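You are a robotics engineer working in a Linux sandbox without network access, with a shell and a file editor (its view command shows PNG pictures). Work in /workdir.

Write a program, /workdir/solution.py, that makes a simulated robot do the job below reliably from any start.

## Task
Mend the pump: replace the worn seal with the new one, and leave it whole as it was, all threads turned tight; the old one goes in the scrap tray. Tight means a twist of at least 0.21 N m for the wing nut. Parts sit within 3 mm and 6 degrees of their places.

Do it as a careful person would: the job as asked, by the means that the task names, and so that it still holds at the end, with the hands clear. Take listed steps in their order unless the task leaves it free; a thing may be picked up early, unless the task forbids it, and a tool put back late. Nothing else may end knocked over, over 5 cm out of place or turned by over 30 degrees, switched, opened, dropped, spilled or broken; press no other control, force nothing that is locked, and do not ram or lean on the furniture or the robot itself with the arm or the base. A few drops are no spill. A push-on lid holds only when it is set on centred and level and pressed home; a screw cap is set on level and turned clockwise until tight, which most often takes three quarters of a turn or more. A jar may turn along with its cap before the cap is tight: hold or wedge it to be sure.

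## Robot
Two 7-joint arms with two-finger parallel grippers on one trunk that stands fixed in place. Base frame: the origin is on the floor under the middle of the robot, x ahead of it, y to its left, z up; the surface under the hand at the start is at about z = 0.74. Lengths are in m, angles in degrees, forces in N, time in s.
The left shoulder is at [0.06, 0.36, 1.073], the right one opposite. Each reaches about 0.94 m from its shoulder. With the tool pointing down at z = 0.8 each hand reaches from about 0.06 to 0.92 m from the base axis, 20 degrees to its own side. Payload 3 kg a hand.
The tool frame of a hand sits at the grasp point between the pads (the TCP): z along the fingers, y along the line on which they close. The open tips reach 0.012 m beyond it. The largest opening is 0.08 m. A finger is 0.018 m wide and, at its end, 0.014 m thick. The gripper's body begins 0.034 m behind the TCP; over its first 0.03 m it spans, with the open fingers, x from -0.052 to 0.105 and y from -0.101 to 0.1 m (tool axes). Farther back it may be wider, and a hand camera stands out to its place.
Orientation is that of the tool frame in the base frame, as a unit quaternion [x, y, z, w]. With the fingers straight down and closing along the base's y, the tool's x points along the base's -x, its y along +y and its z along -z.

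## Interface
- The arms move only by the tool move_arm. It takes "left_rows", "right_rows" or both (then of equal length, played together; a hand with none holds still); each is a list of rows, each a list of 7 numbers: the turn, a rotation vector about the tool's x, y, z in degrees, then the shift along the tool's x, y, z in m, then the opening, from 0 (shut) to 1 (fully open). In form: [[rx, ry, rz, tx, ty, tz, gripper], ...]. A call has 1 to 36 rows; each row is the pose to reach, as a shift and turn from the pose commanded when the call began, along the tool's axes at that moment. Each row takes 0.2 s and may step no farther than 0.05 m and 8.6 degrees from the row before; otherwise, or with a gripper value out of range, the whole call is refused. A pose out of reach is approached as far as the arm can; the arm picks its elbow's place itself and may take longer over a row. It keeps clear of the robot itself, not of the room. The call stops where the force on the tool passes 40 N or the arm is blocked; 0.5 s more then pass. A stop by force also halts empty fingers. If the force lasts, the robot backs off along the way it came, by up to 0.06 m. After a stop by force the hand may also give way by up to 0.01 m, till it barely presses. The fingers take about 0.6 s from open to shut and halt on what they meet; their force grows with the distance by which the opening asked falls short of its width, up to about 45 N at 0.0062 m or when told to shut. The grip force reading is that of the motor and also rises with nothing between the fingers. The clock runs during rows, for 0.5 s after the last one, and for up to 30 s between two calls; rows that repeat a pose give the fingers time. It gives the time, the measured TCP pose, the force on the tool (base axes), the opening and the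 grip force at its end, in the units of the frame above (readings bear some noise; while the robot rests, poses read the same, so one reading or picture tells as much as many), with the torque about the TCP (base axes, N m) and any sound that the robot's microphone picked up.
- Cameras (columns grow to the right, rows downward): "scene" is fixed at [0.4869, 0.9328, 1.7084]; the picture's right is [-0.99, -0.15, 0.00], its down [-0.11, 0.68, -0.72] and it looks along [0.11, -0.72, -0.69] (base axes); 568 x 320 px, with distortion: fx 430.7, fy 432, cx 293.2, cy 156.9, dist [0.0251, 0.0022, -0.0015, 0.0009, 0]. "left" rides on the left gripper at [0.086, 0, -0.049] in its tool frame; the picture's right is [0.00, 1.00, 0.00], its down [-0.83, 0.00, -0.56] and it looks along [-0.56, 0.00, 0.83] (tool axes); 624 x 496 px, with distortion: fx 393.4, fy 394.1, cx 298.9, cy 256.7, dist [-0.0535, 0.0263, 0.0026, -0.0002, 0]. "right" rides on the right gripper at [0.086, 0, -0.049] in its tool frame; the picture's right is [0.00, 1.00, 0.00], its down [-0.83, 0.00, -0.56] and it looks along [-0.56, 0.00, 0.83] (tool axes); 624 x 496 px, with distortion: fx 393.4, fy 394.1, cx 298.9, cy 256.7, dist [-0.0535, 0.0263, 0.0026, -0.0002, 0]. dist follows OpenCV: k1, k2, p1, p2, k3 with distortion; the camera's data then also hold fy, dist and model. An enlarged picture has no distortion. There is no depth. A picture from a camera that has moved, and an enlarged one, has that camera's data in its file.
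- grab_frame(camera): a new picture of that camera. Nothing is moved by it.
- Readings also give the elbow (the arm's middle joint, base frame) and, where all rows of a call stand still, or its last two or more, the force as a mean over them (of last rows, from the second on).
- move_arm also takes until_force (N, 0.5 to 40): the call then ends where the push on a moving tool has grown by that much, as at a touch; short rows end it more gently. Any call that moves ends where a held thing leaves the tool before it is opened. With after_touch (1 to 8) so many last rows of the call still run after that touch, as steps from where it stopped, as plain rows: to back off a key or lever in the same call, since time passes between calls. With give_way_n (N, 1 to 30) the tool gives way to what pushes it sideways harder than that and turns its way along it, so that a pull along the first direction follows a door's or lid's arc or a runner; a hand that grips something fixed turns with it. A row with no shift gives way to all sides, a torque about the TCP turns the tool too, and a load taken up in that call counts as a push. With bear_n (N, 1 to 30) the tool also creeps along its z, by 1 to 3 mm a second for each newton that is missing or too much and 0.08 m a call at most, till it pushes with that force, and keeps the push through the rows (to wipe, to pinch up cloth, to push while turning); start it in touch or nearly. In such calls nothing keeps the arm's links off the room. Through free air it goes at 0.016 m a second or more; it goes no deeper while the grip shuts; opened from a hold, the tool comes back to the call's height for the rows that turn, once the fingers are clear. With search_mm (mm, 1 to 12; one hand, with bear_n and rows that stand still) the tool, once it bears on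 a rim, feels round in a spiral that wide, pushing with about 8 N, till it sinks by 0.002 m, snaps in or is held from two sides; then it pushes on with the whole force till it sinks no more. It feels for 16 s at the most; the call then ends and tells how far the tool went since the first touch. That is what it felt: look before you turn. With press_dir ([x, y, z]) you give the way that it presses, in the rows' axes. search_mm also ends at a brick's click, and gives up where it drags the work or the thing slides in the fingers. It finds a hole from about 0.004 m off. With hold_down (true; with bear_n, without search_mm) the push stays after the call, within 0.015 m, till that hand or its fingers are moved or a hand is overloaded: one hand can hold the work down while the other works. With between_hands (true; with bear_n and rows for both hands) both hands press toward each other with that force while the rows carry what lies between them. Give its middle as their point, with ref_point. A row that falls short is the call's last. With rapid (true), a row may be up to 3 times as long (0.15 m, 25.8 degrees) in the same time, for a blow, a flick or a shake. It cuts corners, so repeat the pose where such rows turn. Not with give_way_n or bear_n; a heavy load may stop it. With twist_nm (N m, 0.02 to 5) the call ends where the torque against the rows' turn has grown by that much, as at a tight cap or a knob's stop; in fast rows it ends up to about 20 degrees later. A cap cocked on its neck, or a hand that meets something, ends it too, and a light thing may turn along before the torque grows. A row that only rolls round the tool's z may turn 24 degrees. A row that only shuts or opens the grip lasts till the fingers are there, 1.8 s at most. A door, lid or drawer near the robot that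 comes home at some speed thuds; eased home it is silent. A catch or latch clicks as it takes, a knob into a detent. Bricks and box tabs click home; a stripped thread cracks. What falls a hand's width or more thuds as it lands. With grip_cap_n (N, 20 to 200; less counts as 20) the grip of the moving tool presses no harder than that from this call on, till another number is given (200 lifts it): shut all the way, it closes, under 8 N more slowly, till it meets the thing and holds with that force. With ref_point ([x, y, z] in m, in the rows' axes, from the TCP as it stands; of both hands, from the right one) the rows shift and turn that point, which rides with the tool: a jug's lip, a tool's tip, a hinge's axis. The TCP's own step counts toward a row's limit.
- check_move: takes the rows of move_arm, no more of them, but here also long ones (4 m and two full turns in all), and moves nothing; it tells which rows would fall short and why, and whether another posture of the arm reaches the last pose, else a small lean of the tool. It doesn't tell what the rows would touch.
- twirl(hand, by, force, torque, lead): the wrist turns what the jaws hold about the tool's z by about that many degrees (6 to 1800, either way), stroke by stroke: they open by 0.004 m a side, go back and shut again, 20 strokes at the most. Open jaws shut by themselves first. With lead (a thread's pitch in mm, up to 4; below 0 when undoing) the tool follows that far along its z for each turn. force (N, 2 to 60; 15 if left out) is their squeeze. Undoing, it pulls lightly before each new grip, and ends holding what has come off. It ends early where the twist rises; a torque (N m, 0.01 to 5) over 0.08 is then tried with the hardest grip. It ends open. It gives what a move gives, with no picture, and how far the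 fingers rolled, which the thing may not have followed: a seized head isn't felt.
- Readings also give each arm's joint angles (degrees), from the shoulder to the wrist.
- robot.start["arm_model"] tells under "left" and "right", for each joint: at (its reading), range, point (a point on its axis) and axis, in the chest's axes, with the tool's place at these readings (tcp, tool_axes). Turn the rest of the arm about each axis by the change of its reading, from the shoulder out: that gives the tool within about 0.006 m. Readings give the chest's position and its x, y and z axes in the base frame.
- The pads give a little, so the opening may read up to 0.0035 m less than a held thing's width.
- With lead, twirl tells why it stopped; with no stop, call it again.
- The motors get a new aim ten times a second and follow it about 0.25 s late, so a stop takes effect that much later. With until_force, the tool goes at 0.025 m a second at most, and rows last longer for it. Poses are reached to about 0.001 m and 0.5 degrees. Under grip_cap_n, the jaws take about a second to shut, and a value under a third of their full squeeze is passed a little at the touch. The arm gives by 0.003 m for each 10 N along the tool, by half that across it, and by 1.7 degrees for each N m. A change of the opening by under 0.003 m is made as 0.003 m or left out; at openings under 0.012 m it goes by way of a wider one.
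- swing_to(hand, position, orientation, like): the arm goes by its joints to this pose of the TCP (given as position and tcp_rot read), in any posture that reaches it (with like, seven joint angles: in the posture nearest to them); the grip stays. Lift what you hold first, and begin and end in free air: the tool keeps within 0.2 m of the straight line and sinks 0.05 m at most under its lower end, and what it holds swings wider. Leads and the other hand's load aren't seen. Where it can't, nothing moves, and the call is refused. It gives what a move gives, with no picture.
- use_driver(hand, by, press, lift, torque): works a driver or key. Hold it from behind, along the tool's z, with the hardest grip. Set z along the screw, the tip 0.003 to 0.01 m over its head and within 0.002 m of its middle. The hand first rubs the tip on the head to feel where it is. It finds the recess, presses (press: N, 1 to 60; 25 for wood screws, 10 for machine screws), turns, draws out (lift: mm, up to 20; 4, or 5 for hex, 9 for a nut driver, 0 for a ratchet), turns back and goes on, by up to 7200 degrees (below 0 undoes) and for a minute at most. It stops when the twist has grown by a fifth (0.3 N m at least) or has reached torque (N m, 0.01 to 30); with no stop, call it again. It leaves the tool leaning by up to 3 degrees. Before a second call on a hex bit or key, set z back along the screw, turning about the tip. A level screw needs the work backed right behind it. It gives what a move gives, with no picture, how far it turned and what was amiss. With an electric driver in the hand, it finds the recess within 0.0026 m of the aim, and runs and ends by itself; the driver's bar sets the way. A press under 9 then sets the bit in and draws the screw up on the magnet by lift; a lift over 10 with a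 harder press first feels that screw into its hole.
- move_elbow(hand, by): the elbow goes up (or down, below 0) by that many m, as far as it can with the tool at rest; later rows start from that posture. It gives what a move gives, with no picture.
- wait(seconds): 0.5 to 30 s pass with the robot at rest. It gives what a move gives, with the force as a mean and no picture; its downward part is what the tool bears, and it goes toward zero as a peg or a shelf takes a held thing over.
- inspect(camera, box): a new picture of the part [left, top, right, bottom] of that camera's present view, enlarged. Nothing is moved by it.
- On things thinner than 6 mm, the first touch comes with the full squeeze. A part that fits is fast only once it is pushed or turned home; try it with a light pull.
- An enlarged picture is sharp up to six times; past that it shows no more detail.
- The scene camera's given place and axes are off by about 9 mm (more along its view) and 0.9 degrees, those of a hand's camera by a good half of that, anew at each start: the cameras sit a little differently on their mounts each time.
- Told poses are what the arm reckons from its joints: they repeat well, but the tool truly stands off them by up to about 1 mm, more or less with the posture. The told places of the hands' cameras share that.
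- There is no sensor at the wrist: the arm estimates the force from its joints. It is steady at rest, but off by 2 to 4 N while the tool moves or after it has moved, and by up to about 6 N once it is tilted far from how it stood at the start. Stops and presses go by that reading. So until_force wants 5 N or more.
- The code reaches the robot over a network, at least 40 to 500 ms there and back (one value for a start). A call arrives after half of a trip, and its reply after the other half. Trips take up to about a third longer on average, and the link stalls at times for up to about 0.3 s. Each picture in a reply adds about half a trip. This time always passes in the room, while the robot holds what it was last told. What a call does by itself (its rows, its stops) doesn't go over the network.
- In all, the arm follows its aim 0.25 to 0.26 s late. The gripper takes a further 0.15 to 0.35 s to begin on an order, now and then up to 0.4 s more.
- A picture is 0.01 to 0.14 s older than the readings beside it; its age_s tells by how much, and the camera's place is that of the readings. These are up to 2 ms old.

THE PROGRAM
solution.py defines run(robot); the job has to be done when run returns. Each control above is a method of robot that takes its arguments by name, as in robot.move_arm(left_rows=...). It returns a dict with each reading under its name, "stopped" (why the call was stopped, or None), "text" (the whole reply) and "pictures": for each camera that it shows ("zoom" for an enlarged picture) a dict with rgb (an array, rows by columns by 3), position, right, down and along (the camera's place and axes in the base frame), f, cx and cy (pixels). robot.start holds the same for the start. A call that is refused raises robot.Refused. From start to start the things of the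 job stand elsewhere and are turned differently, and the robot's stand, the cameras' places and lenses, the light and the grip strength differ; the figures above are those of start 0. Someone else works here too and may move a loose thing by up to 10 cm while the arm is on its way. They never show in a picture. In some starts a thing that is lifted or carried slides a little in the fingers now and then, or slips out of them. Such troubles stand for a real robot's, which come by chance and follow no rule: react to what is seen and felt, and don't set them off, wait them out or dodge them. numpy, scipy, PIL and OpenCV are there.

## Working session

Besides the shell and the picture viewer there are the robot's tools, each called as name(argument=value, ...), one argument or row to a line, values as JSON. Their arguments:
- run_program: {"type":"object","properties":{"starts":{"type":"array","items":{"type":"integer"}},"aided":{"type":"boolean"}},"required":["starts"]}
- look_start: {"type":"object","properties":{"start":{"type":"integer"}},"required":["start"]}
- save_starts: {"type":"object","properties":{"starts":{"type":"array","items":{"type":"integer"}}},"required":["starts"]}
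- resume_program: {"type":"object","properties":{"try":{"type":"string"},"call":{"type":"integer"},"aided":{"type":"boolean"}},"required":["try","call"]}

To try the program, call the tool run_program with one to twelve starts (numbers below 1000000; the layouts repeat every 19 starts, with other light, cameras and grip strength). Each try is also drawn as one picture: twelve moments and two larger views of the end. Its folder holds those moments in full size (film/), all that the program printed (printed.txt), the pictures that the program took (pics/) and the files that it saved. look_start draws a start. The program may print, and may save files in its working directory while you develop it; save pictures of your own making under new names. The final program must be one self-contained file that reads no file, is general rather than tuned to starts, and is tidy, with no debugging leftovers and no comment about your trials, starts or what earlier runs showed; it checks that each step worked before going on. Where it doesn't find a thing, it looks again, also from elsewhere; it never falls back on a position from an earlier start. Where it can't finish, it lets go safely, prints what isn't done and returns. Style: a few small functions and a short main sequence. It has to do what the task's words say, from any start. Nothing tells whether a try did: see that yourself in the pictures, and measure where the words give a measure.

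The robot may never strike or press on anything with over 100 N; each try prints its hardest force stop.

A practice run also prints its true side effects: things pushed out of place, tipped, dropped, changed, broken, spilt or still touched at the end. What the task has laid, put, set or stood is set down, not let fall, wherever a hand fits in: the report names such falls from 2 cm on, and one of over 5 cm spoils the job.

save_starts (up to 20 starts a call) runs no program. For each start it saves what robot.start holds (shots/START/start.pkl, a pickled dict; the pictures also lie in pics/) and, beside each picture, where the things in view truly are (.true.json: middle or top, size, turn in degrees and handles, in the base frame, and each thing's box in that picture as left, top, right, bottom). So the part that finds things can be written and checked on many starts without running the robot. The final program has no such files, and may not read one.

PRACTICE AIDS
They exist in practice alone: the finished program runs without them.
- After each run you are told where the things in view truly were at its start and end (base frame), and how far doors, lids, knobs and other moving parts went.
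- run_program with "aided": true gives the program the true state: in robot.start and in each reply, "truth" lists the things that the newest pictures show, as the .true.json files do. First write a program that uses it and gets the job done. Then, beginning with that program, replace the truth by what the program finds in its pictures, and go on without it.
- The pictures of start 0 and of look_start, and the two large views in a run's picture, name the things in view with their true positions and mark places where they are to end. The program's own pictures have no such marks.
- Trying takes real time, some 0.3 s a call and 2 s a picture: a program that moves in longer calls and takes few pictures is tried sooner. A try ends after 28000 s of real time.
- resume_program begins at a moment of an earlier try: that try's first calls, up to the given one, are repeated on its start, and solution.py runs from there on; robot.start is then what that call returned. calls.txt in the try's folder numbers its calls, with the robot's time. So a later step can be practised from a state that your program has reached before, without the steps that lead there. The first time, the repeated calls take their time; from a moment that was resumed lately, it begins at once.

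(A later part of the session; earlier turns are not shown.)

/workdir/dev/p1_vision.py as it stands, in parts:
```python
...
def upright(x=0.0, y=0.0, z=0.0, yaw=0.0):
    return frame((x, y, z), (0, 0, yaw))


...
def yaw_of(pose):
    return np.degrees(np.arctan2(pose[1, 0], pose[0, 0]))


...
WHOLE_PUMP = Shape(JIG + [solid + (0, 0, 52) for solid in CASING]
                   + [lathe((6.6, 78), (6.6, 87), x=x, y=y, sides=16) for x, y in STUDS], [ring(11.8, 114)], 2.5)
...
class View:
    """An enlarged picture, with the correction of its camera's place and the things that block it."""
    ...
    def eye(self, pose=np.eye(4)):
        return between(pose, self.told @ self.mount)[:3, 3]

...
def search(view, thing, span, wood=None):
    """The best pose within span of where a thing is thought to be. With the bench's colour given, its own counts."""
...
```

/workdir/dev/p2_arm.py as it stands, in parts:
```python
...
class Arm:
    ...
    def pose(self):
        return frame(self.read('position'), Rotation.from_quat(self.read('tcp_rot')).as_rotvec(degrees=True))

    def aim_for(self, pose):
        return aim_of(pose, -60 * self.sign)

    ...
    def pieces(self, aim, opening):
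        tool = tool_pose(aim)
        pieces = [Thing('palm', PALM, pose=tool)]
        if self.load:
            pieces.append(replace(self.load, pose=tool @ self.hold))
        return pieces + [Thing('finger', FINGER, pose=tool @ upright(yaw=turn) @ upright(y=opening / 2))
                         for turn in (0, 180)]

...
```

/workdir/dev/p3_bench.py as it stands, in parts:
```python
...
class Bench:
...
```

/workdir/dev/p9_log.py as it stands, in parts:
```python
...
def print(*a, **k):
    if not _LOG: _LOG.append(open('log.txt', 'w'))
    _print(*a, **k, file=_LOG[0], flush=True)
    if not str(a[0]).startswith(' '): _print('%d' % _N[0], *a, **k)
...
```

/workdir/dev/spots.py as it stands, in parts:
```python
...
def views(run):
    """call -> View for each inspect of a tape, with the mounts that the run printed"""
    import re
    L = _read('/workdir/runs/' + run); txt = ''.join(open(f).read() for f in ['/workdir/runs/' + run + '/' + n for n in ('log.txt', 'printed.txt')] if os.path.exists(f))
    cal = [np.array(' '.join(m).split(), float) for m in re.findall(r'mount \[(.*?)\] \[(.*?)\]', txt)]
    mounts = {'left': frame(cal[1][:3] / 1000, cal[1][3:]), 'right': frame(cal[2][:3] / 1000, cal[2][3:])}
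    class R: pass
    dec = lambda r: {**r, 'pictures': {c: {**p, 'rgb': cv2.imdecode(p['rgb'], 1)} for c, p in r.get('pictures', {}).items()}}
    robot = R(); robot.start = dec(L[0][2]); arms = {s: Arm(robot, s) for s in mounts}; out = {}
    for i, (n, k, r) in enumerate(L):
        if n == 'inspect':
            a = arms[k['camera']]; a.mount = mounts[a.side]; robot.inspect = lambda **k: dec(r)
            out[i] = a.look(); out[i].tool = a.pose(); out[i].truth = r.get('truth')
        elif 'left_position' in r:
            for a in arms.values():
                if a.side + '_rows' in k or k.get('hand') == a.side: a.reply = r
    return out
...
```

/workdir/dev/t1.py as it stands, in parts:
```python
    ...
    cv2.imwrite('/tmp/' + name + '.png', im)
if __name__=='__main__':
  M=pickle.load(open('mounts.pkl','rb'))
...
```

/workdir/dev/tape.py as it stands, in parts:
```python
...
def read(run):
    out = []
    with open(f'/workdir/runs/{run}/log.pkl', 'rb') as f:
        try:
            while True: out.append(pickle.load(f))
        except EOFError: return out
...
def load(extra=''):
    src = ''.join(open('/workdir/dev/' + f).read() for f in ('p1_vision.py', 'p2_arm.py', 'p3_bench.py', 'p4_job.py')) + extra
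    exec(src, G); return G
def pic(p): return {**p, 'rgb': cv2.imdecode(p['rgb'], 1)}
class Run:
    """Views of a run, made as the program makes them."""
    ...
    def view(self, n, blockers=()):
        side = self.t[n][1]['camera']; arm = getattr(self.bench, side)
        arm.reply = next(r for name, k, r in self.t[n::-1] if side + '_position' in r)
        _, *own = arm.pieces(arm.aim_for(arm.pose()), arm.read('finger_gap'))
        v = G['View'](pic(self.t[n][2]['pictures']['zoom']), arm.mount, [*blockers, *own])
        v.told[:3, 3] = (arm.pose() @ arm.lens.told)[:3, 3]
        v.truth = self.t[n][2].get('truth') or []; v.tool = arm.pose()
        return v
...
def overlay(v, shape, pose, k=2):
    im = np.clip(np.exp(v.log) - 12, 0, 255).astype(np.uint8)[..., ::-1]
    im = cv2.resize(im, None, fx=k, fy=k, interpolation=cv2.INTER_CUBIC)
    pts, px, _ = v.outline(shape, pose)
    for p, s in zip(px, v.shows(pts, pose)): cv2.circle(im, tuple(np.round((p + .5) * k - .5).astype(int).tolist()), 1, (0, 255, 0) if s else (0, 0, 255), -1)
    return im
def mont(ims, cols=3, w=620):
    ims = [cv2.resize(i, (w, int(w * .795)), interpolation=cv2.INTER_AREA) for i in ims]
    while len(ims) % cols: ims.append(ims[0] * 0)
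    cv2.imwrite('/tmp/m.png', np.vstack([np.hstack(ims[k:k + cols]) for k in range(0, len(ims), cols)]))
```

```bash
cd /workdir/runs; sed -n '/^  14[0-9] /,$p' 055_start456/log.txt | cut -c1-260 | head -120
```

```text
  140 443s l grip<let_go n2 [0.4947 0.0599 0.7541] [ -0.1   0.  -19.9] F [0.2, -1.9, 1.8] Tz 0.02 gap 0.0276  
  141 444s l let_go<set_down n3 [0.495  0.0598 0.8039] [ -0.1   0.  -19.9] F [1.2, 0.7, -1.6] Tz -0.12 gap 0.0276  
    142 spot retainer span 0.008 agree 0.75 [0.4942 0.0604 0.7397] yaw 0.1 tilt 0 moved [-1.3  0.8  0. ] TRUE [0.494, 0.06, 0.747] yaw -89.0 tilt 0
  143 447s l travel<take n9 [0.6746 0.1601 0.8743] [ -0.1   0.  -19.9] F [-0.1, 0.2, 0.1] Tz 0.17 gap 0.0276  
    144 spot impeller span 0.008 agree 0.55 [0.675  0.16   0.8027] yaw 0.2 tilt 0 moved [0.1 0.2 0. ] TRUE [0.675, 0.16, 0.812] yaw -90.0 tilt 0
  145 449s l settle<take n2 [0.6744 0.16   0.8463] [ -0.1   0.  -19.9] F [0.4, -0.7, 0.0] Tz -0.01 gap 0.0276  
  146 swing err [-0.5  0.1  0.2] 
  147 452s l lower<take n9 [0.675  0.1604 0.8246] [ -0.1   0.  -19.9] F [-0.1, -0.9, 1.5] Tz 0.12 gap 0.0276  
  148 453s l grip<take n2 [0.675  0.16   0.8238] [ -0.1   0.  -19.9] F [0.2, -1.0, 1.8] Tz 0.15 gap 0.0182  
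  149 456s l lift<prise_off n7 [0.6753 0.16   0.8453] [ -0.1   0.  -19.9] F [-0.8, -1.1, -1.0] Tz -0.16 gap 0.0182  
  150 459s l prise_off<remove n13 [0.675  0.1605 0.8449] [  0.    0.2 -19.8] F [0.8, -1.1, 0.6] Tz 0.09 gap 0.0182  
  151 461s l lift<prise_off n6 [0.6749 0.1598 0.864 ] [  0.    0.2 -19.8] F [2.3, 0.3, -2.0] Tz -0.02 gap 0.0182  
    152 spot worn seal span 0.004 agree 0.63 [0.6749 0.1592 0.7887] yaw 0.0 tilt 0 moved [ 0.  -0.6  0. ] TRUE [0.675, 0.159, 0.796] yaw -93.0 tilt 0
  153 463s l travel<set_down n17 [0.6112 0.1026 0.8589] [  0.1   0.1 -19.8] F [1.9, -0.1, 1.0] Tz 0.06 gap 0.0  stopped in row 5 (left hand): the held thing left the tool; the commanded pose is now the measured one
  154 465s l grip<let_go n2 [0.6111 0.1022 0.8589] [  0.1   0.1 -19.8] F [2.5, 0.4, 1.0] Tz 0.14 gap 0.029  
  155 466s l let_go<travel n3 [0.6109 0.1022 0.9085] [  0.1   0.1 -19.8] F [0.2, -0.9, 0.8] Tz -0.05 gap 0.029  
Trying again: the impeller left the fingers
  155 hunt impeller from [0.6112 0.1026 0.8374] yaw 0.2 tilt 0
  156 468s l travel<lookout n6 [0.5362 0.1028 0.9893] [ 0.2  0.1 -0.1] F [0.9, -0.3, 2.0] Tz -0.01 gap 0.08  
    188 scan impeller span 0.12  tiles 31:
  189 497s l travel<lookout n16 [0.6115 0.1772 0.9895] [  0.1   0.2 -89.8] F [0.5, -1.4, 0.3] Tz 0.01 gap 0.08  
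    225 scan impeller span 0.12  tiles 35:
  226 532s l travel<lookout n27 [0.5921 0.0297 0.9895] [ 0.   0.2 75. ] F [0.0, 0.1, 0.0] Tz 0.04 gap 0.08  
    257 scan impeller span 0.12  tiles 30:
  258 569s l travel<lookout n36 [0.681  0.0978 0.9899] [   0.4   -0.2 -166.2] F [-0.3, 0.3, -1.2] Tz -0.02 gap 0.08  
  259 570s l travel<lookout n4 [0.6863 0.1022 0.9896] [   0.2    0.3 -179.8] F [0.3, -1.8, 0.1] Tz 0.09 gap 0.08  
    293 scan impeller span 0.12  tiles 33:
  294 604s l travel<lookout n29 [0.5364 0.1021 0.99  ] [0. 0. 0.] F [0.4, 0.5, 0.3] Tz 0.0 gap 0.08  
    358 scan impeller span 0.30  tiles 63:
  359 657s l travel<lookout n16 [0.6113 0.1772 0.9899] [ -0.    0.2 -89.8] F [-1.3, -0.5, 1.0] Tz 0.07 gap 0.08  
    424 scan impeller span 0.30  tiles 64:
  425 716s l travel<lookout n27 [0.592  0.0299 0.9896] [ 0.   0.3 75. ] F [0.2, 0.9, 2.0] Tz -0.03 gap 0.08  
    499 scan impeller span 0.30  tiles 73:
  500 780s l travel<lookout n36 [0.6811 0.0989 0.9898] [   0.3    0.  -166.2] F [-0.4, -1.0, 1.7] Tz 0.09 gap 0.08  
  501 782s l travel<lookout n4 [0.6867 0.1024 0.9897] [   0.3   -0.1 -180. ] F [0.5, -1.6, 2.2] Tz 0.14 gap 0.08  
    565 scan impeller span 0.30  tiles 63: 0.44 [0.3121 0.282  0.7472] yaw -89.7 tilt 30; 0.42 [ 0.3118 -0.1039  0.7472] yaw -77.4 tilt 29;
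  566 832s l travel<travel n29 [0.3599 0.4199 1.0804] [ 0.   0.  -0.2] F [1.1, -0.7, 0.3] Tz -0.02 gap 0.08  
  567 834s l settle<travel n2 [0.36   0.4198 1.0804] [ 0.   0.  -0.3] F [1.1, -0.8, 0.2] Tz -0.02 gap 0.08  
  568 swing err [ 0.2 -0.4 -0.4] 
  569 839s l travel<lookout n16 [0.3414 0.3868 1.0258] [  0.1   0.1 -90. ] F [0.5, -1.3, 2.3] Tz 0.14 gap 0.08  
    570 confirm impeller [0.3033 0.2856 0.7416] yaw -89.2 tilt 33 [ 0.3 -0. ] 
    570 confirm impeller [0.2957 0.2737 0.7578] yaw -86.8 tilt 150 [0.52 0.02] 
  571 844s l travel<lookout n16 [0.3317 0.3803 1.0359] [ 0.1  0.1 -0.1] F [-0.4, 1.1, -1.2] Tz 0.09 gap 0.08  
    572 confirm impeller [0.3242 0.2772 0.7543] yaw -83.7 tilt 30 [0.45 0.  ] 
    572 confirm impeller [0.2925 0.2758 0.756 ] yaw -96.6 tilt 150 [0.51 0.  ] 
  573 849s l travel<lookout n16 [ 0.3075 -0.0587  0.9296] [ -0.2  -0.  -89.8] F [0.6, 1.1, 3.4] Tz 0.05 gap 0.08  
    574 confirm impeller [ 0.3065 -0.1062  0.7441] yaw -87.1 tilt 33 [0.37 0.01] 
    574 confirm impeller [ 0.3037 -0.092   0.7631] yaw -70.6 tilt 150 [0.54 0.01] 
  575 854s l travel<lookout n16 [ 0.2626 -0.1039  0.9301] [ 0.1 -0.1  0. ] F [-0.2, 1.3, 0.9] Tz -0.05 gap 0.08  
    576 confirm impeller [ 0.3103 -0.1043  0.7464] yaw -76.2 tilt 33 [0.38 0.02] 
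    576 confirm impeller [ 0.3059 -0.0916  0.7644] yaw -71.6 tilt 150 [0.54 0.01] 
  577 859s l travel<lookout n12 [0.5362 0.1026 0.9896] [ 0.1 -0.1 -0.1] F [0.5, 0.5, 1.1] Tz -0.02 gap 0.08  
    624 scan impeller span 0.15 askew tiles 46: 0.65 [0.7516 0.0109 0.7838] yaw -88.8 tilt 139; 0.55 [0.759  0.1677 0.816 ] yaw -110.1 tilt 140; 0.54 [0.7309 0.111  0.7695] yaw -122.2 tilt 135; 0.54 [ 0.7571 -0.0208  0.78  ] yaw 77.5 tilt 43;
  625 983s l travel<lookout n14 [ 0.7346 -0.0329  0.9298] [ 0.2 -0.1 75. ] F [0.4, 0.5, 0.6] Tz 0.03 gap 0.08  
    626 confirm impeller [ 0.7404 -0.0017  0.7941] yaw -105.3 tilt 139 [0.62 0.08] 
    626 confirm impeller [0.7363 0.004  0.7787] yaw -100.2 tilt 46 [0.19 0.05] 
  627 990s l travel<lookout n27 [0.7461 0.0553 0.93  ] [  0.2  -0.  -90.1] F [-0.8, -1.6, 0.5] Tz 0.0 gap 0.08  
    628 confirm impeller [0.7506 0.0193 0.7843] yaw -92.0 tilt 139 [0.63 0.13] 
    628 confirm impeller [0.7414 0.0173 0.7765] yaw -66.6 tilt 41 [0.66 0.06] 
  629 998s l travel<lookout n27 [0.7422 0.1253 0.9295] [-0.1 -0.1 74.8] F [0.5, -1.4, 0.2] Tz 0.07 gap 0.08  
    630 confirm impeller [0.7754 0.1787 0.807 ] yaw -125.2 tilt 140 [0.44 0.05] 
    630 confirm impeller [0.732  0.1492 0.8204] yaw -132.7 tilt 39 [0.42 0.  ] 
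  631 1006s l travel<lookout n27 [0.7535 0.2141 0.9295] [  0.2   0.1 -90.1] F [0.5, -0.3, 1.5] Tz -0.01 gap 0.08  
    632 confirm impeller [0.7649 0.177  0.8161] yaw -97.8 tilt 142 [0.68 0.09] 
    632 confirm impeller [0.7446 0.1792 0.8169] yaw -58.8 tilt 38 [0.61 0.05] 
  633 1013s l travel<lookout n27 [0.7137 0.0673 0.9296] [ 0.   0.3 75. ] F [1.3, -0.2, 0.8] Tz 0.01 gap 0.08  
    634 confirm impeller [0.7368 0.1028 0.7636] yaw -133.8 tilt 135 [0.42 0.12] 
    634 confirm impeller [0.7222 0.1004 0.7609] yaw -138.2 tilt 45 [0.23 0.1 ] 
  635 1020s l travel<lookout n27 [0.7252 0.1562 0.9296] [  0.2  -0.2 -89.9] F [1.7, 0.3, 1.9] Tz -0.1 gap 0.08  
    636 confirm impeller [0.7314 0.1194 0.7689] yaw -125.3 tilt 135 [0.53 0.15] 
    636 confirm impeller [0.7271 0.1137 0.7563] yaw -115.0 tilt 45 [0.48 0.12] 
  637 1028s l travel<lookout n27 [ 0.7315 -0.0411  0.9371] [ 0.   0.2 74.9] F [0.3, 0.5, 1.0] Tz 0.06 gap 0.08  
    638 confirm impeller [ 0.753  -0.0117  0.7846] yaw 84.9 tilt 43 [ 0.53 -0.02] 
    638 confirm impeller [ 0.7832 -0.0238  0.7726] yaw 71.6 tilt 138 [0.42 0.14] 
  639 1035s l travel<lookout n27 [0.7633 0.0228 0.93  ] [  0.1  -0.2 -90. ] F [0.9, -0.4, 0.7] Tz 0.0 gap 0.08  
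    640 confirm impeller [ 0.7481 -0.0194  0.7871] yaw 98.2 tilt 42 [0.5  0.05] 
    640 confirm impeller [ 0.7823 -0.0238  0.7738] yaw 94.7 tilt 140 [0.35 0.16] 
  641 1039s l travel<lookout n9 [0.611  0.178  0.9893] [  0.1  -0.2 -89.8] F [0.3, -0.8, 1.2] Tz -0.05 gap 0.08  
    688 scan impeller span 0.15 askew tiles 46: 0.63 [ 0.7422 -0.0534  0.764 ] yaw -177.9 tilt 139; 0.61 [0.715  0.0025 0.78  ] yaw 7.8 tilt 43; 0.54 [ 0.7112 -0.0539  0.764 ] yaw 151.2 tilt 138; 0.52 [ 0.662  -0.0264  0.7875] yaw 89.6 tilt 75;
  689 1159s l travel<lookout n16 [ 0.6966 -0.0476  0.9299] [0.1 0.  0.1] F [0.3, -0.3, 1.0] Tz -0.14 gap 0.08  
    690 confirm impeller [ 0.7619 -0.0621  0.7559] yaw 172.3 tilt 139 [0.15 0.09] 
    690 confirm impeller [ 0.7493 -0.0291  0.7528] yaw -177.3 tilt 40 [0.26 0.07] 
  691 1166s l travel<lookout n29 [ 0.7454 -0.0017  0.9443] [   0.1   -0.1 -179.9] F [1.7, -0.5, 0.2] Tz 0.03 gap 0.08  
    692 confirm impeller [ 0.7292 -0.0592  0.7595] yaw 175.0 tilt 139 [0.78 0.13] 
    692 confirm impeller [ 0.7343 -0.0538  0.7322] yaw -179.0 tilt 38 [0.53 0.07] 
  693 1174s l travel<lookout n29 [ 0.6699 -0.0037  0.9295] [-0.1 -0.1  0.1] F [0.7, -0.3, 1.1] Tz -0.12 gap 0.08  
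    694 confirm impeller [ 0.7295 -0.0079  0.77  ] yaw -2.9 tilt 43 [0.4  0.05] 
    694 confirm impeller [ 0.7099 -0.0125  0.801 ] yaw 25.0 tilt 139 [0.6  0.07] 
  695 1182s l travel<lookout n29 [ 0.7603 -0.0039  0.9296] [  -0.     0.2 -179.9] F [1.6, 0.2, 0.1] Tz 0.02 gap 0.08  
    696 confirm impeller [ 0.7146 -0.0102  0.7681] yaw 15.7 tilt 43 [0.48 0.03] 
    696 confirm impeller [ 0.7283 -0.0209  0.7929] yaw -0.7 tilt 139 [0.55 0.13] 
  697 1190s l travel<lookout n29 [ 0.6667 -0.0481  0.9299] [-0.1 -0.1  0. ] F [0.5, -1.3, 0.0] Tz -0.06 gap 0.08  
    698 confirm impeller [ 0.7233 -0.061   0.7582] yaw 137.8 tilt 139 [0.77 0.06] 
    698 confirm impeller [ 0.7079 -0.0294  0.7541] yaw 137.9 tilt 44 [0.33 0.08] 
  699 1198s l travel<lookout n29 [ 0.7363 -0.0246  0.9369] [   0.1   -0.  -180.1] F [0.5, -1.4, 1.7] Tz 0.03 gap 0.08  
    700 confirm impeller [ 0.7129 -0.0605  0.7581] yaw 153.1 tilt 137 [0.58 0.19] 
    700 confirm impeller [ 0.7015 -0.0316  0.7505] yaw 162.1 tilt 43 [0.34 0.09] 
  701 1206s l travel<lookout n29 [ 0.6255 -0.0262  0.9294] [-0.2  0.  -0.1] F [0.0, -0.6, 2.7] Tz 0.0 gap 0.08  
    702 confirm impeller [ 0.6645 -0.0229  0.7768] yaw 91.3 tilt 76 [0.46 0.28] 
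    702 confirm impeller [ 0.6781 -0.0333  0.7733] yaw 85.2 tilt 105 [0.39 0.1 ] 
  703 1214s l travel<lookout n29 [ 0.7153 -0.0261  0.9295] [   0.1    0.1 -179.9] F [0.0, 0.0, 1.5] Tz -0.12 gap 0.08  
    704 confirm impeller [ 0.6657 -0.0285  0.7709] yaw 89.7 tilt 76 [0.51 0.11] 
    704 confirm impeller [ 0.6759 -0.0145  0.7819] yaw 94.7 tilt 104 [0.47 0.13] 
  705 1223s l travel<lookout n36 [0.5986 0.0271 0.9879] [ 0.1  0.1 61.5] F [0.8, 0.2, 2.1] Tz -0.09 gap 0.08  
  706 1225s l travel<lookout n4 [0.592  0.0303 0.9898] [ 0.1  0.1 74.9] F [2.6, -1.7, 1.6] Tz -0.02 gap 0.08  
    751 scan impeller span 0.15 askew tiles 44: 0.61 [0.4761 0.1817 0.7691] yaw 71.4 tilt 109; 0.55 [0.4817 0.1271 0.7861] yaw 72.0 tilt 108; 0.54 [0.4788 0.2068 0.7781] yaw 64.8 tilt 108; 0.52 [ 0.6685 -0.0328  0.7717] yaw 87.6 tilt 72;
  752 1333s l travel<lookout n14 [0.4394 0.1822 0.93  ] [-0.   0.2  0.2] F [-0.2, -1.7, 0.3] Tz 0.05 gap 0.08  
    753 confirm impeller [0.4756 0.1802 0.7674] yaw 65.4 tilt 109 [0.6  0.14] 
    753 confirm impeller [0.4843 0.1808 0.758 ] yaw 64.8 tilt 71 [0.56 0.11] 
  754 1338s l travel<lookout n16 [0.4852 0.2266 0.9296] [ -0.    0.2 -89.8] F [0.1, -0.7, 1.8] Tz -0.05 gap 0.08  
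    755 confirm impeller [0.4759 0.1823 0.7684] yaw 76.6 tilt 109 [0.61 0.04] 
    755 confirm impeller [0.4883 0.1877 0.7696] yaw 78.8 tilt 71 [0.55 0.06] 
  756 1343s l travel<lookout n16 [0.4449 0.1274 0.9296] [ 0.2 -0.1 -0.2] F [0.7, 0.3, -0.4] Tz -0.13 gap 0.08  
    757 confirm impeller [0.4789 0.1362 0.7791] yaw 77.9 tilt 109 [0.56 0.09] 
    757 confirm impeller [0.4905 0.1239 0.7736] yaw 70.5 tilt 71 [0.67 0.05] 
  758 1348s l travel<lookout n16 [0.4901 0.1722 0.9298] [ -0.    0.2 -89.8] F [1.7, 0.0, 0.3] Tz 0.07 gap 0.08  
    759 confirm impeller [0.4732 0.11   0.7611] yaw 78.6 tilt 108 [0.6  0.14] 
    759 confirm impeller [0.502  0.1354 0.8071] yaw 90.0 tilt 73 [0.16 0.11] 
  760 1353s l travel<lookout n16 [0.4422 0.2073 0.9295] [-0.2  0.1 -0.2] F [2.9, -0.4, 0.3] Tz 0.0 gap 0.08  
    761 confirm impeller [0.4744 0.2123 0.7666] yaw 79.6 tilt 109 [0.62 0.08] 
```

```bash
cd /workdir/dev; cat tape.py; ls ../runs/055_start454 ../runs/055_start454/pics | head -40
```

```text
import pickle, numpy as np, cv2
from scipy.spatial.transform import Rotation
def read(run):
    out = []
    with open(f'/workdir/runs/{run}/log.pkl', 'rb') as f:
        try:
            while True: out.append(pickle.load(f))
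        except EOFError: return out
def yaw(r, s='left'):
    R = Rotation.from_quat(r[s + '_tcp_rot']).as_matrix()
    return np.degrees(np.arctan2(-R[1, 0], -R[0, 0]))

import re
G = {}
def load(extra=''):
    src = ''.join(open('/workdir/dev/' + f).read() for f in ('p1_vision.py', 'p2_arm.py', 'p3_bench.py', 'p4_job.py')) + extra
    exec(src, G); return G
def pic(p): return {**p, 'rgb': cv2.imdecode(p['rgb'], 1)}
class Run:
    """Views of a run, made as the program makes them."""
    def __init__(self, run):
        self.t = read(run); self.log = open(f'/workdir/runs/{run}/log.txt').read()
        st = dict(self.t[0][2]); st['pictures'] = {c: pic(p) for c, p in st['pictures'].items()}
        self.start = st
        class R: start = st
        self.bench = G['Bench'](R)
        m = re.findall(r'calib \[(.*?)\] yaw (\S+) tilt \S+ mount \[(.*?)\] \[(.*?)\]', self.log)
        f = lambda s: np.array(s.split(), float)
        self.bench.left.mount = G['frame'](f(m[1][2]) / 1000, f(m[1][3])); self.bench.right.mount = G['frame'](f(m[-1][2]) / 1000, f(m[-1][3]))
        self.bench.pump.pose = G['upright'](*f(m[1][0]), float(m[1][1])); self.bench.height = f(m[1][0])[2]
    def view(self, n, blockers=()):
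        side = self.t[n][1]['camera']; arm = getattr(self.bench, side)
        arm.reply = next(r for name, k, r in self.t[n::-1] if side + '_position' in r)
        _, *own = arm.pieces(arm.aim_for(arm.pose()), arm.read('finger_gap'))
        v = G['View'](pic(self.t[n][2]['pictures']['zoom']), arm.mount, [*blockers, *own])
        v.told[:3, 3] = (arm.pose() @ arm.lens.told)[:3, 3]
        v.truth = self.t[n][2].get('truth') or []; v.tool = arm.pose()
        return v
    def spots(self, pat):
        for m in re.finditer(r'(\d+) spot (%s) span (\S+) agree (\S+) \[(.*?)\] yaw (\S+) tilt (\S+).*?(?:TRUE (\[.*?\]) yaw (\S+) .*)?$' % pat, self.log, re.M):
            yield int(m[1]), m[2], G['upright'](*np.array(m[5].split(), float), float(m[6])), float(m[4]), m[9] and float(m[9])
def overlay(v, shape, pose, k=2):
    im = np.clip(np.exp(v.log) - 12, 0, 255).astype(np.uint8)[..., ::-1]
    im = cv2.resize(im, None, fx=k, fy=k, interpolation=cv2.INTER_CUBIC)
    pts, px, _ = v.outline(shape, pose)
    for p, s in zip(px, v.shows(pts, pose)): cv2.circle(im, tuple(np.round((p + .5) * k - .5).astype(int).tolist()), 1, (0, 255, 0) if s else (0, 0, 255), -1)
    return im
def mont(ims, cols=3, w=620):
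    ims = [cv2.resize(i, (w, int(w * .795)), interpolation=cv2.INTER_AREA) for i in ims]
    while len(ims) % cols: ims.append(ims[0] * 0)
    cv2.imwrite('/tmp/m.png', np.vstack([np.hstack(ims[k:k + cols]) for k in range(0, len(ims), cols)]))
../runs/055_start454:
calls.txt
film
film.png
log.pkl
log.txt
pics
printed.txt
solution.py

../runs/055_start454/pics:
000_left.json
000_left.png
000_right.json
000_right.png
000_scene.json
000_scene.png
003_zoom.json
003_zoom.png
006_zoom.json
006_zoom.png
009_zoom.json
009_zoom.png
012_zoom.json
012_zoom.png
014_zoom.json
014_zoom.png
017_zoom.json
017_zoom.png
019_zoom.json
019_zoom.png
022_zoom.json
022_zoom.png
024_zoom.json
024_zoom.png
027_zoom.json
027_zoom.png
030_zoom.json
030_zoom.png
```

```bash
cd /workdir/dev; cat > t_survey.py <<'EOF'
from tape import *; globals().update(load())
import sys
def views_of(run):
    t = read(run); st = dict(t[0][2]); st['pictures'] = {c: pic(p) for c, p in st['pictures'].items()}
    class R: start = st
    bench = Bench(R); out = []
    for n, (name, k, r) in enumerate(t[:40]):
        if name == 'inspect' and k['camera'] == 'left':
            arm = bench.left; arm.reply = next(r for name, k, r in t[n::-1] if 'left_position' in r)
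            _, *own = arm.pieces(arm.aim_for(arm.pose()), arm.read('finger_gap'))
            v = View(pic(r['pictures']['zoom']), np.eye(4), own); v.told[:3, 3] = (arm.pose() @ arm.lens.told)[:3, 3]; v.truth = r.get('truth'); out.append(v)
    return bench, out[:11]
if __name__ == '__main__':
    bench, V = views_of(sys.argv[1])
    pump = replace(bench.pump, shape=WHOLE_PUMP, symmetry=90, pose=upright(0.65, 0.1, 0.74))
    wood = np.median(V[2].log, axis=(0, 1))
    for v in V[2::-1]:
        s, p = search(v, pump, 0.35, wood); print(s, p[:3, 3], yaw_of(p))
        v.found = p
    p = V[2].found
    mont([overlay(v, WHOLE_PUMP, getattr(v, 'found', p)) for v in V[:9]])
    print([t for t in V[2].truth if 'casing' in t['name']])
EOF
python3 t_survey.py 055_start454
```

```text
0.37566310606020215 [ 0.98993512 -0.03265761  0.74      ] -9.999999999999998
0.41947784960989554 [0.76607541 0.1082911  0.74      ] 0.0
0.3450669112656921 [0.75778431 0.1248733  0.74      ] 0.0
[{'name': 'three eared casing', 'centre': [0.776, 0.11, 0.823], 'size': [0.108, 0.118, 0.062], 'yaw': -90.0, 'tilt': 0, 'foot_top_z': [0.792, 0.854]}]
```

View /tmp/m.png

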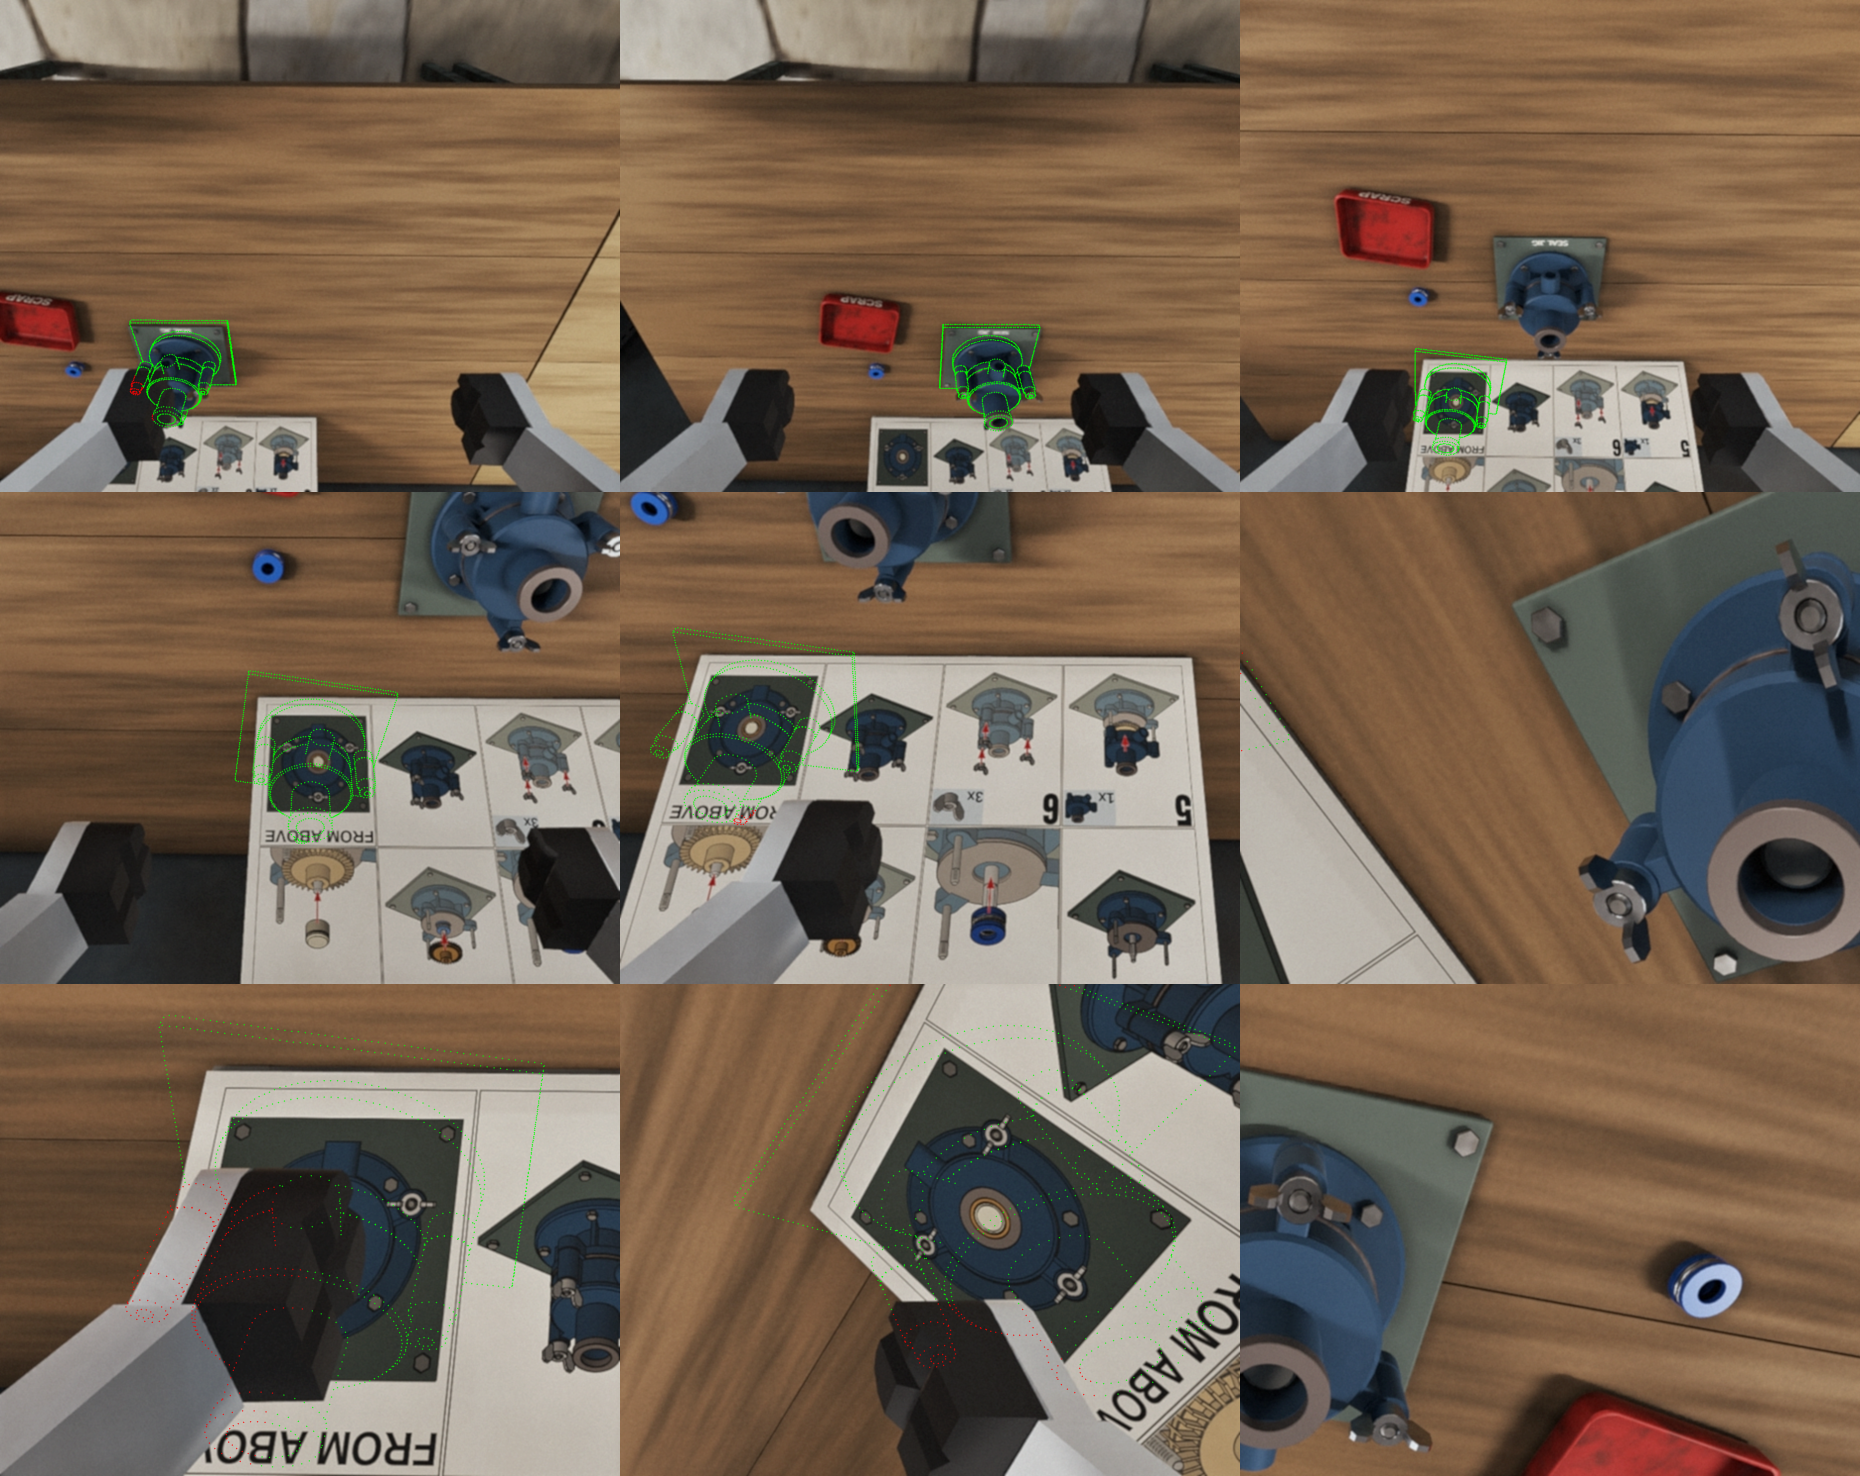

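```bash
cd /workdir/dev; cat > /tmp/v.py <<'EOF'
from tape import *; globals().update(load())
R = Run('055_start456')
ims=[]
for n in (157,190,227,260):
    v=R.view(n); ims.append(np.clip(np.exp(v.log)-12,0,255).astype(np.uint8)[...,::-1])
    for t in v.truth:
        if 'vaned' in t['name']: print(n,t)
mont(ims,2,900)
EOF
PYTHONPATH=. python3 /tmp/v.py
```

```text
Traceback (most recent call last):
  File "/tmp/v.py", line 1, in <module>
    from tape import *; globals().update(load())
    ^^^^^^^^^^^^^^^^^^
  File "/workdir/dev/tape.py", line 1, in <module>
    import pickle, numpy as np, cv2
ModuleNotFoundError: No module named 'cv2'
```

View /tmp/m.png

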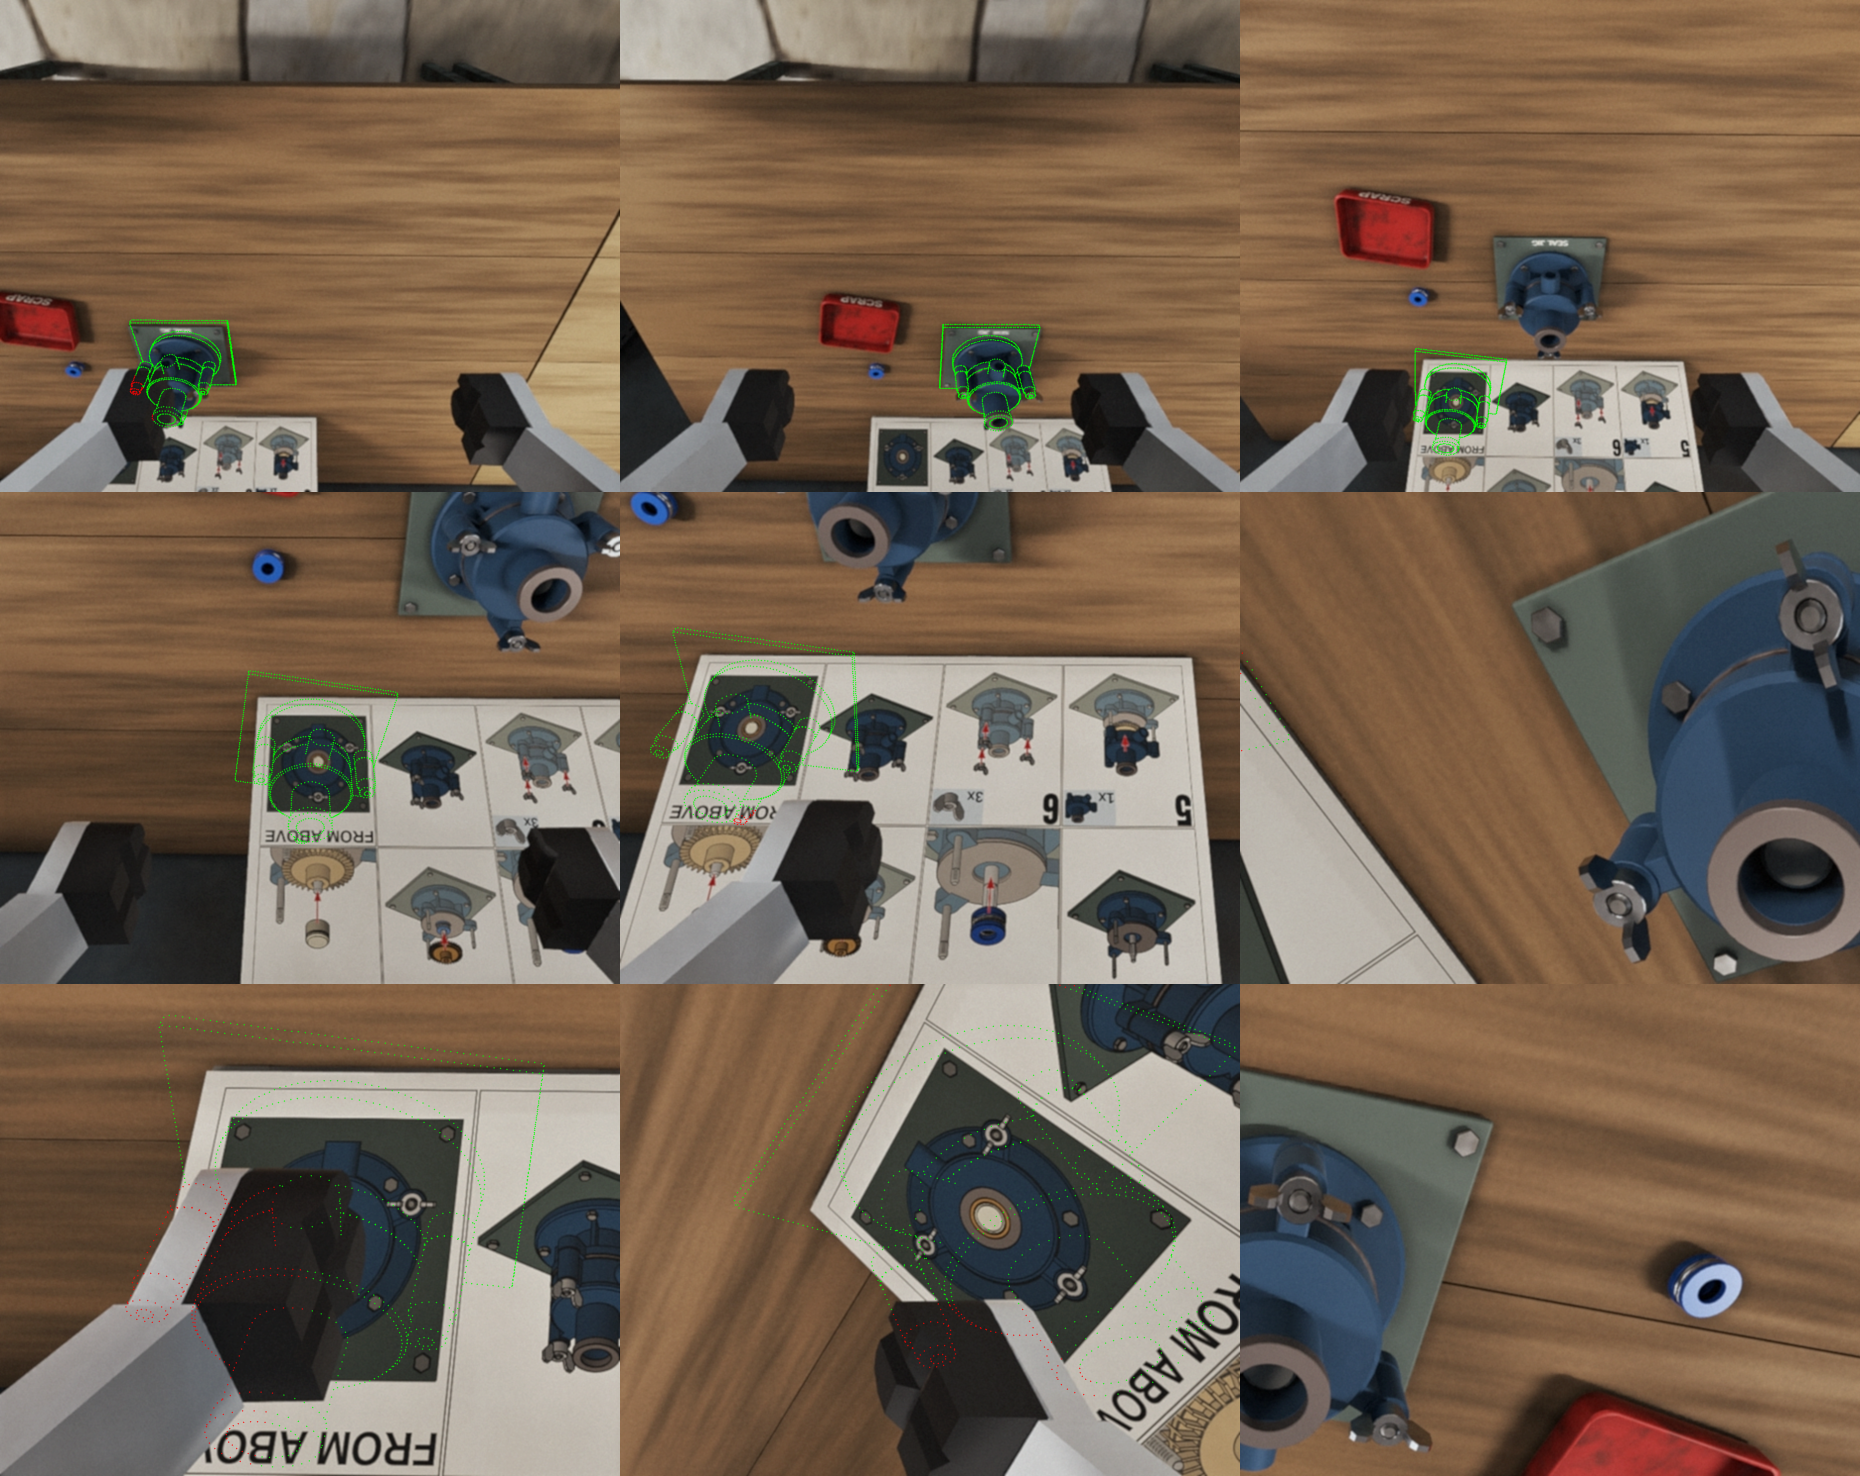

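```bash
cd /workdir/dev; cp /tmp/v.py v_tmp.py; python3 v_tmp.py
```

```text
157 {'name': 'vaned impeller', 'centre': [0.621, 0.142, 0.775], 'size': [0.058, 0.058, 0.019], 'yaw': -72.0, 'tilt': 66, 'foot_top_z': [0.739, 0.812]}
190 {'name': 'vaned impeller', 'centre': [0.621, 0.142, 0.775], 'size': [0.058, 0.058, 0.019], 'yaw': -72.0, 'tilt': 66, 'foot_top_z': [0.739, 0.812]}
227 {'name': 'vaned impeller', 'centre': [0.621, 0.142, 0.775], 'size': [0.058, 0.058, 0.019], 'yaw': -72.0, 'tilt': 66, 'foot_top_z': [0.739, 0.812]}
260 {'name': 'vaned impeller', 'centre': [0.621, 0.142, 0.775], 'size': [0.058, 0.058, 0.019], 'yaw': -72.0, 'tilt': 66, 'foot_top_z': [0.739, 0.812]}
```

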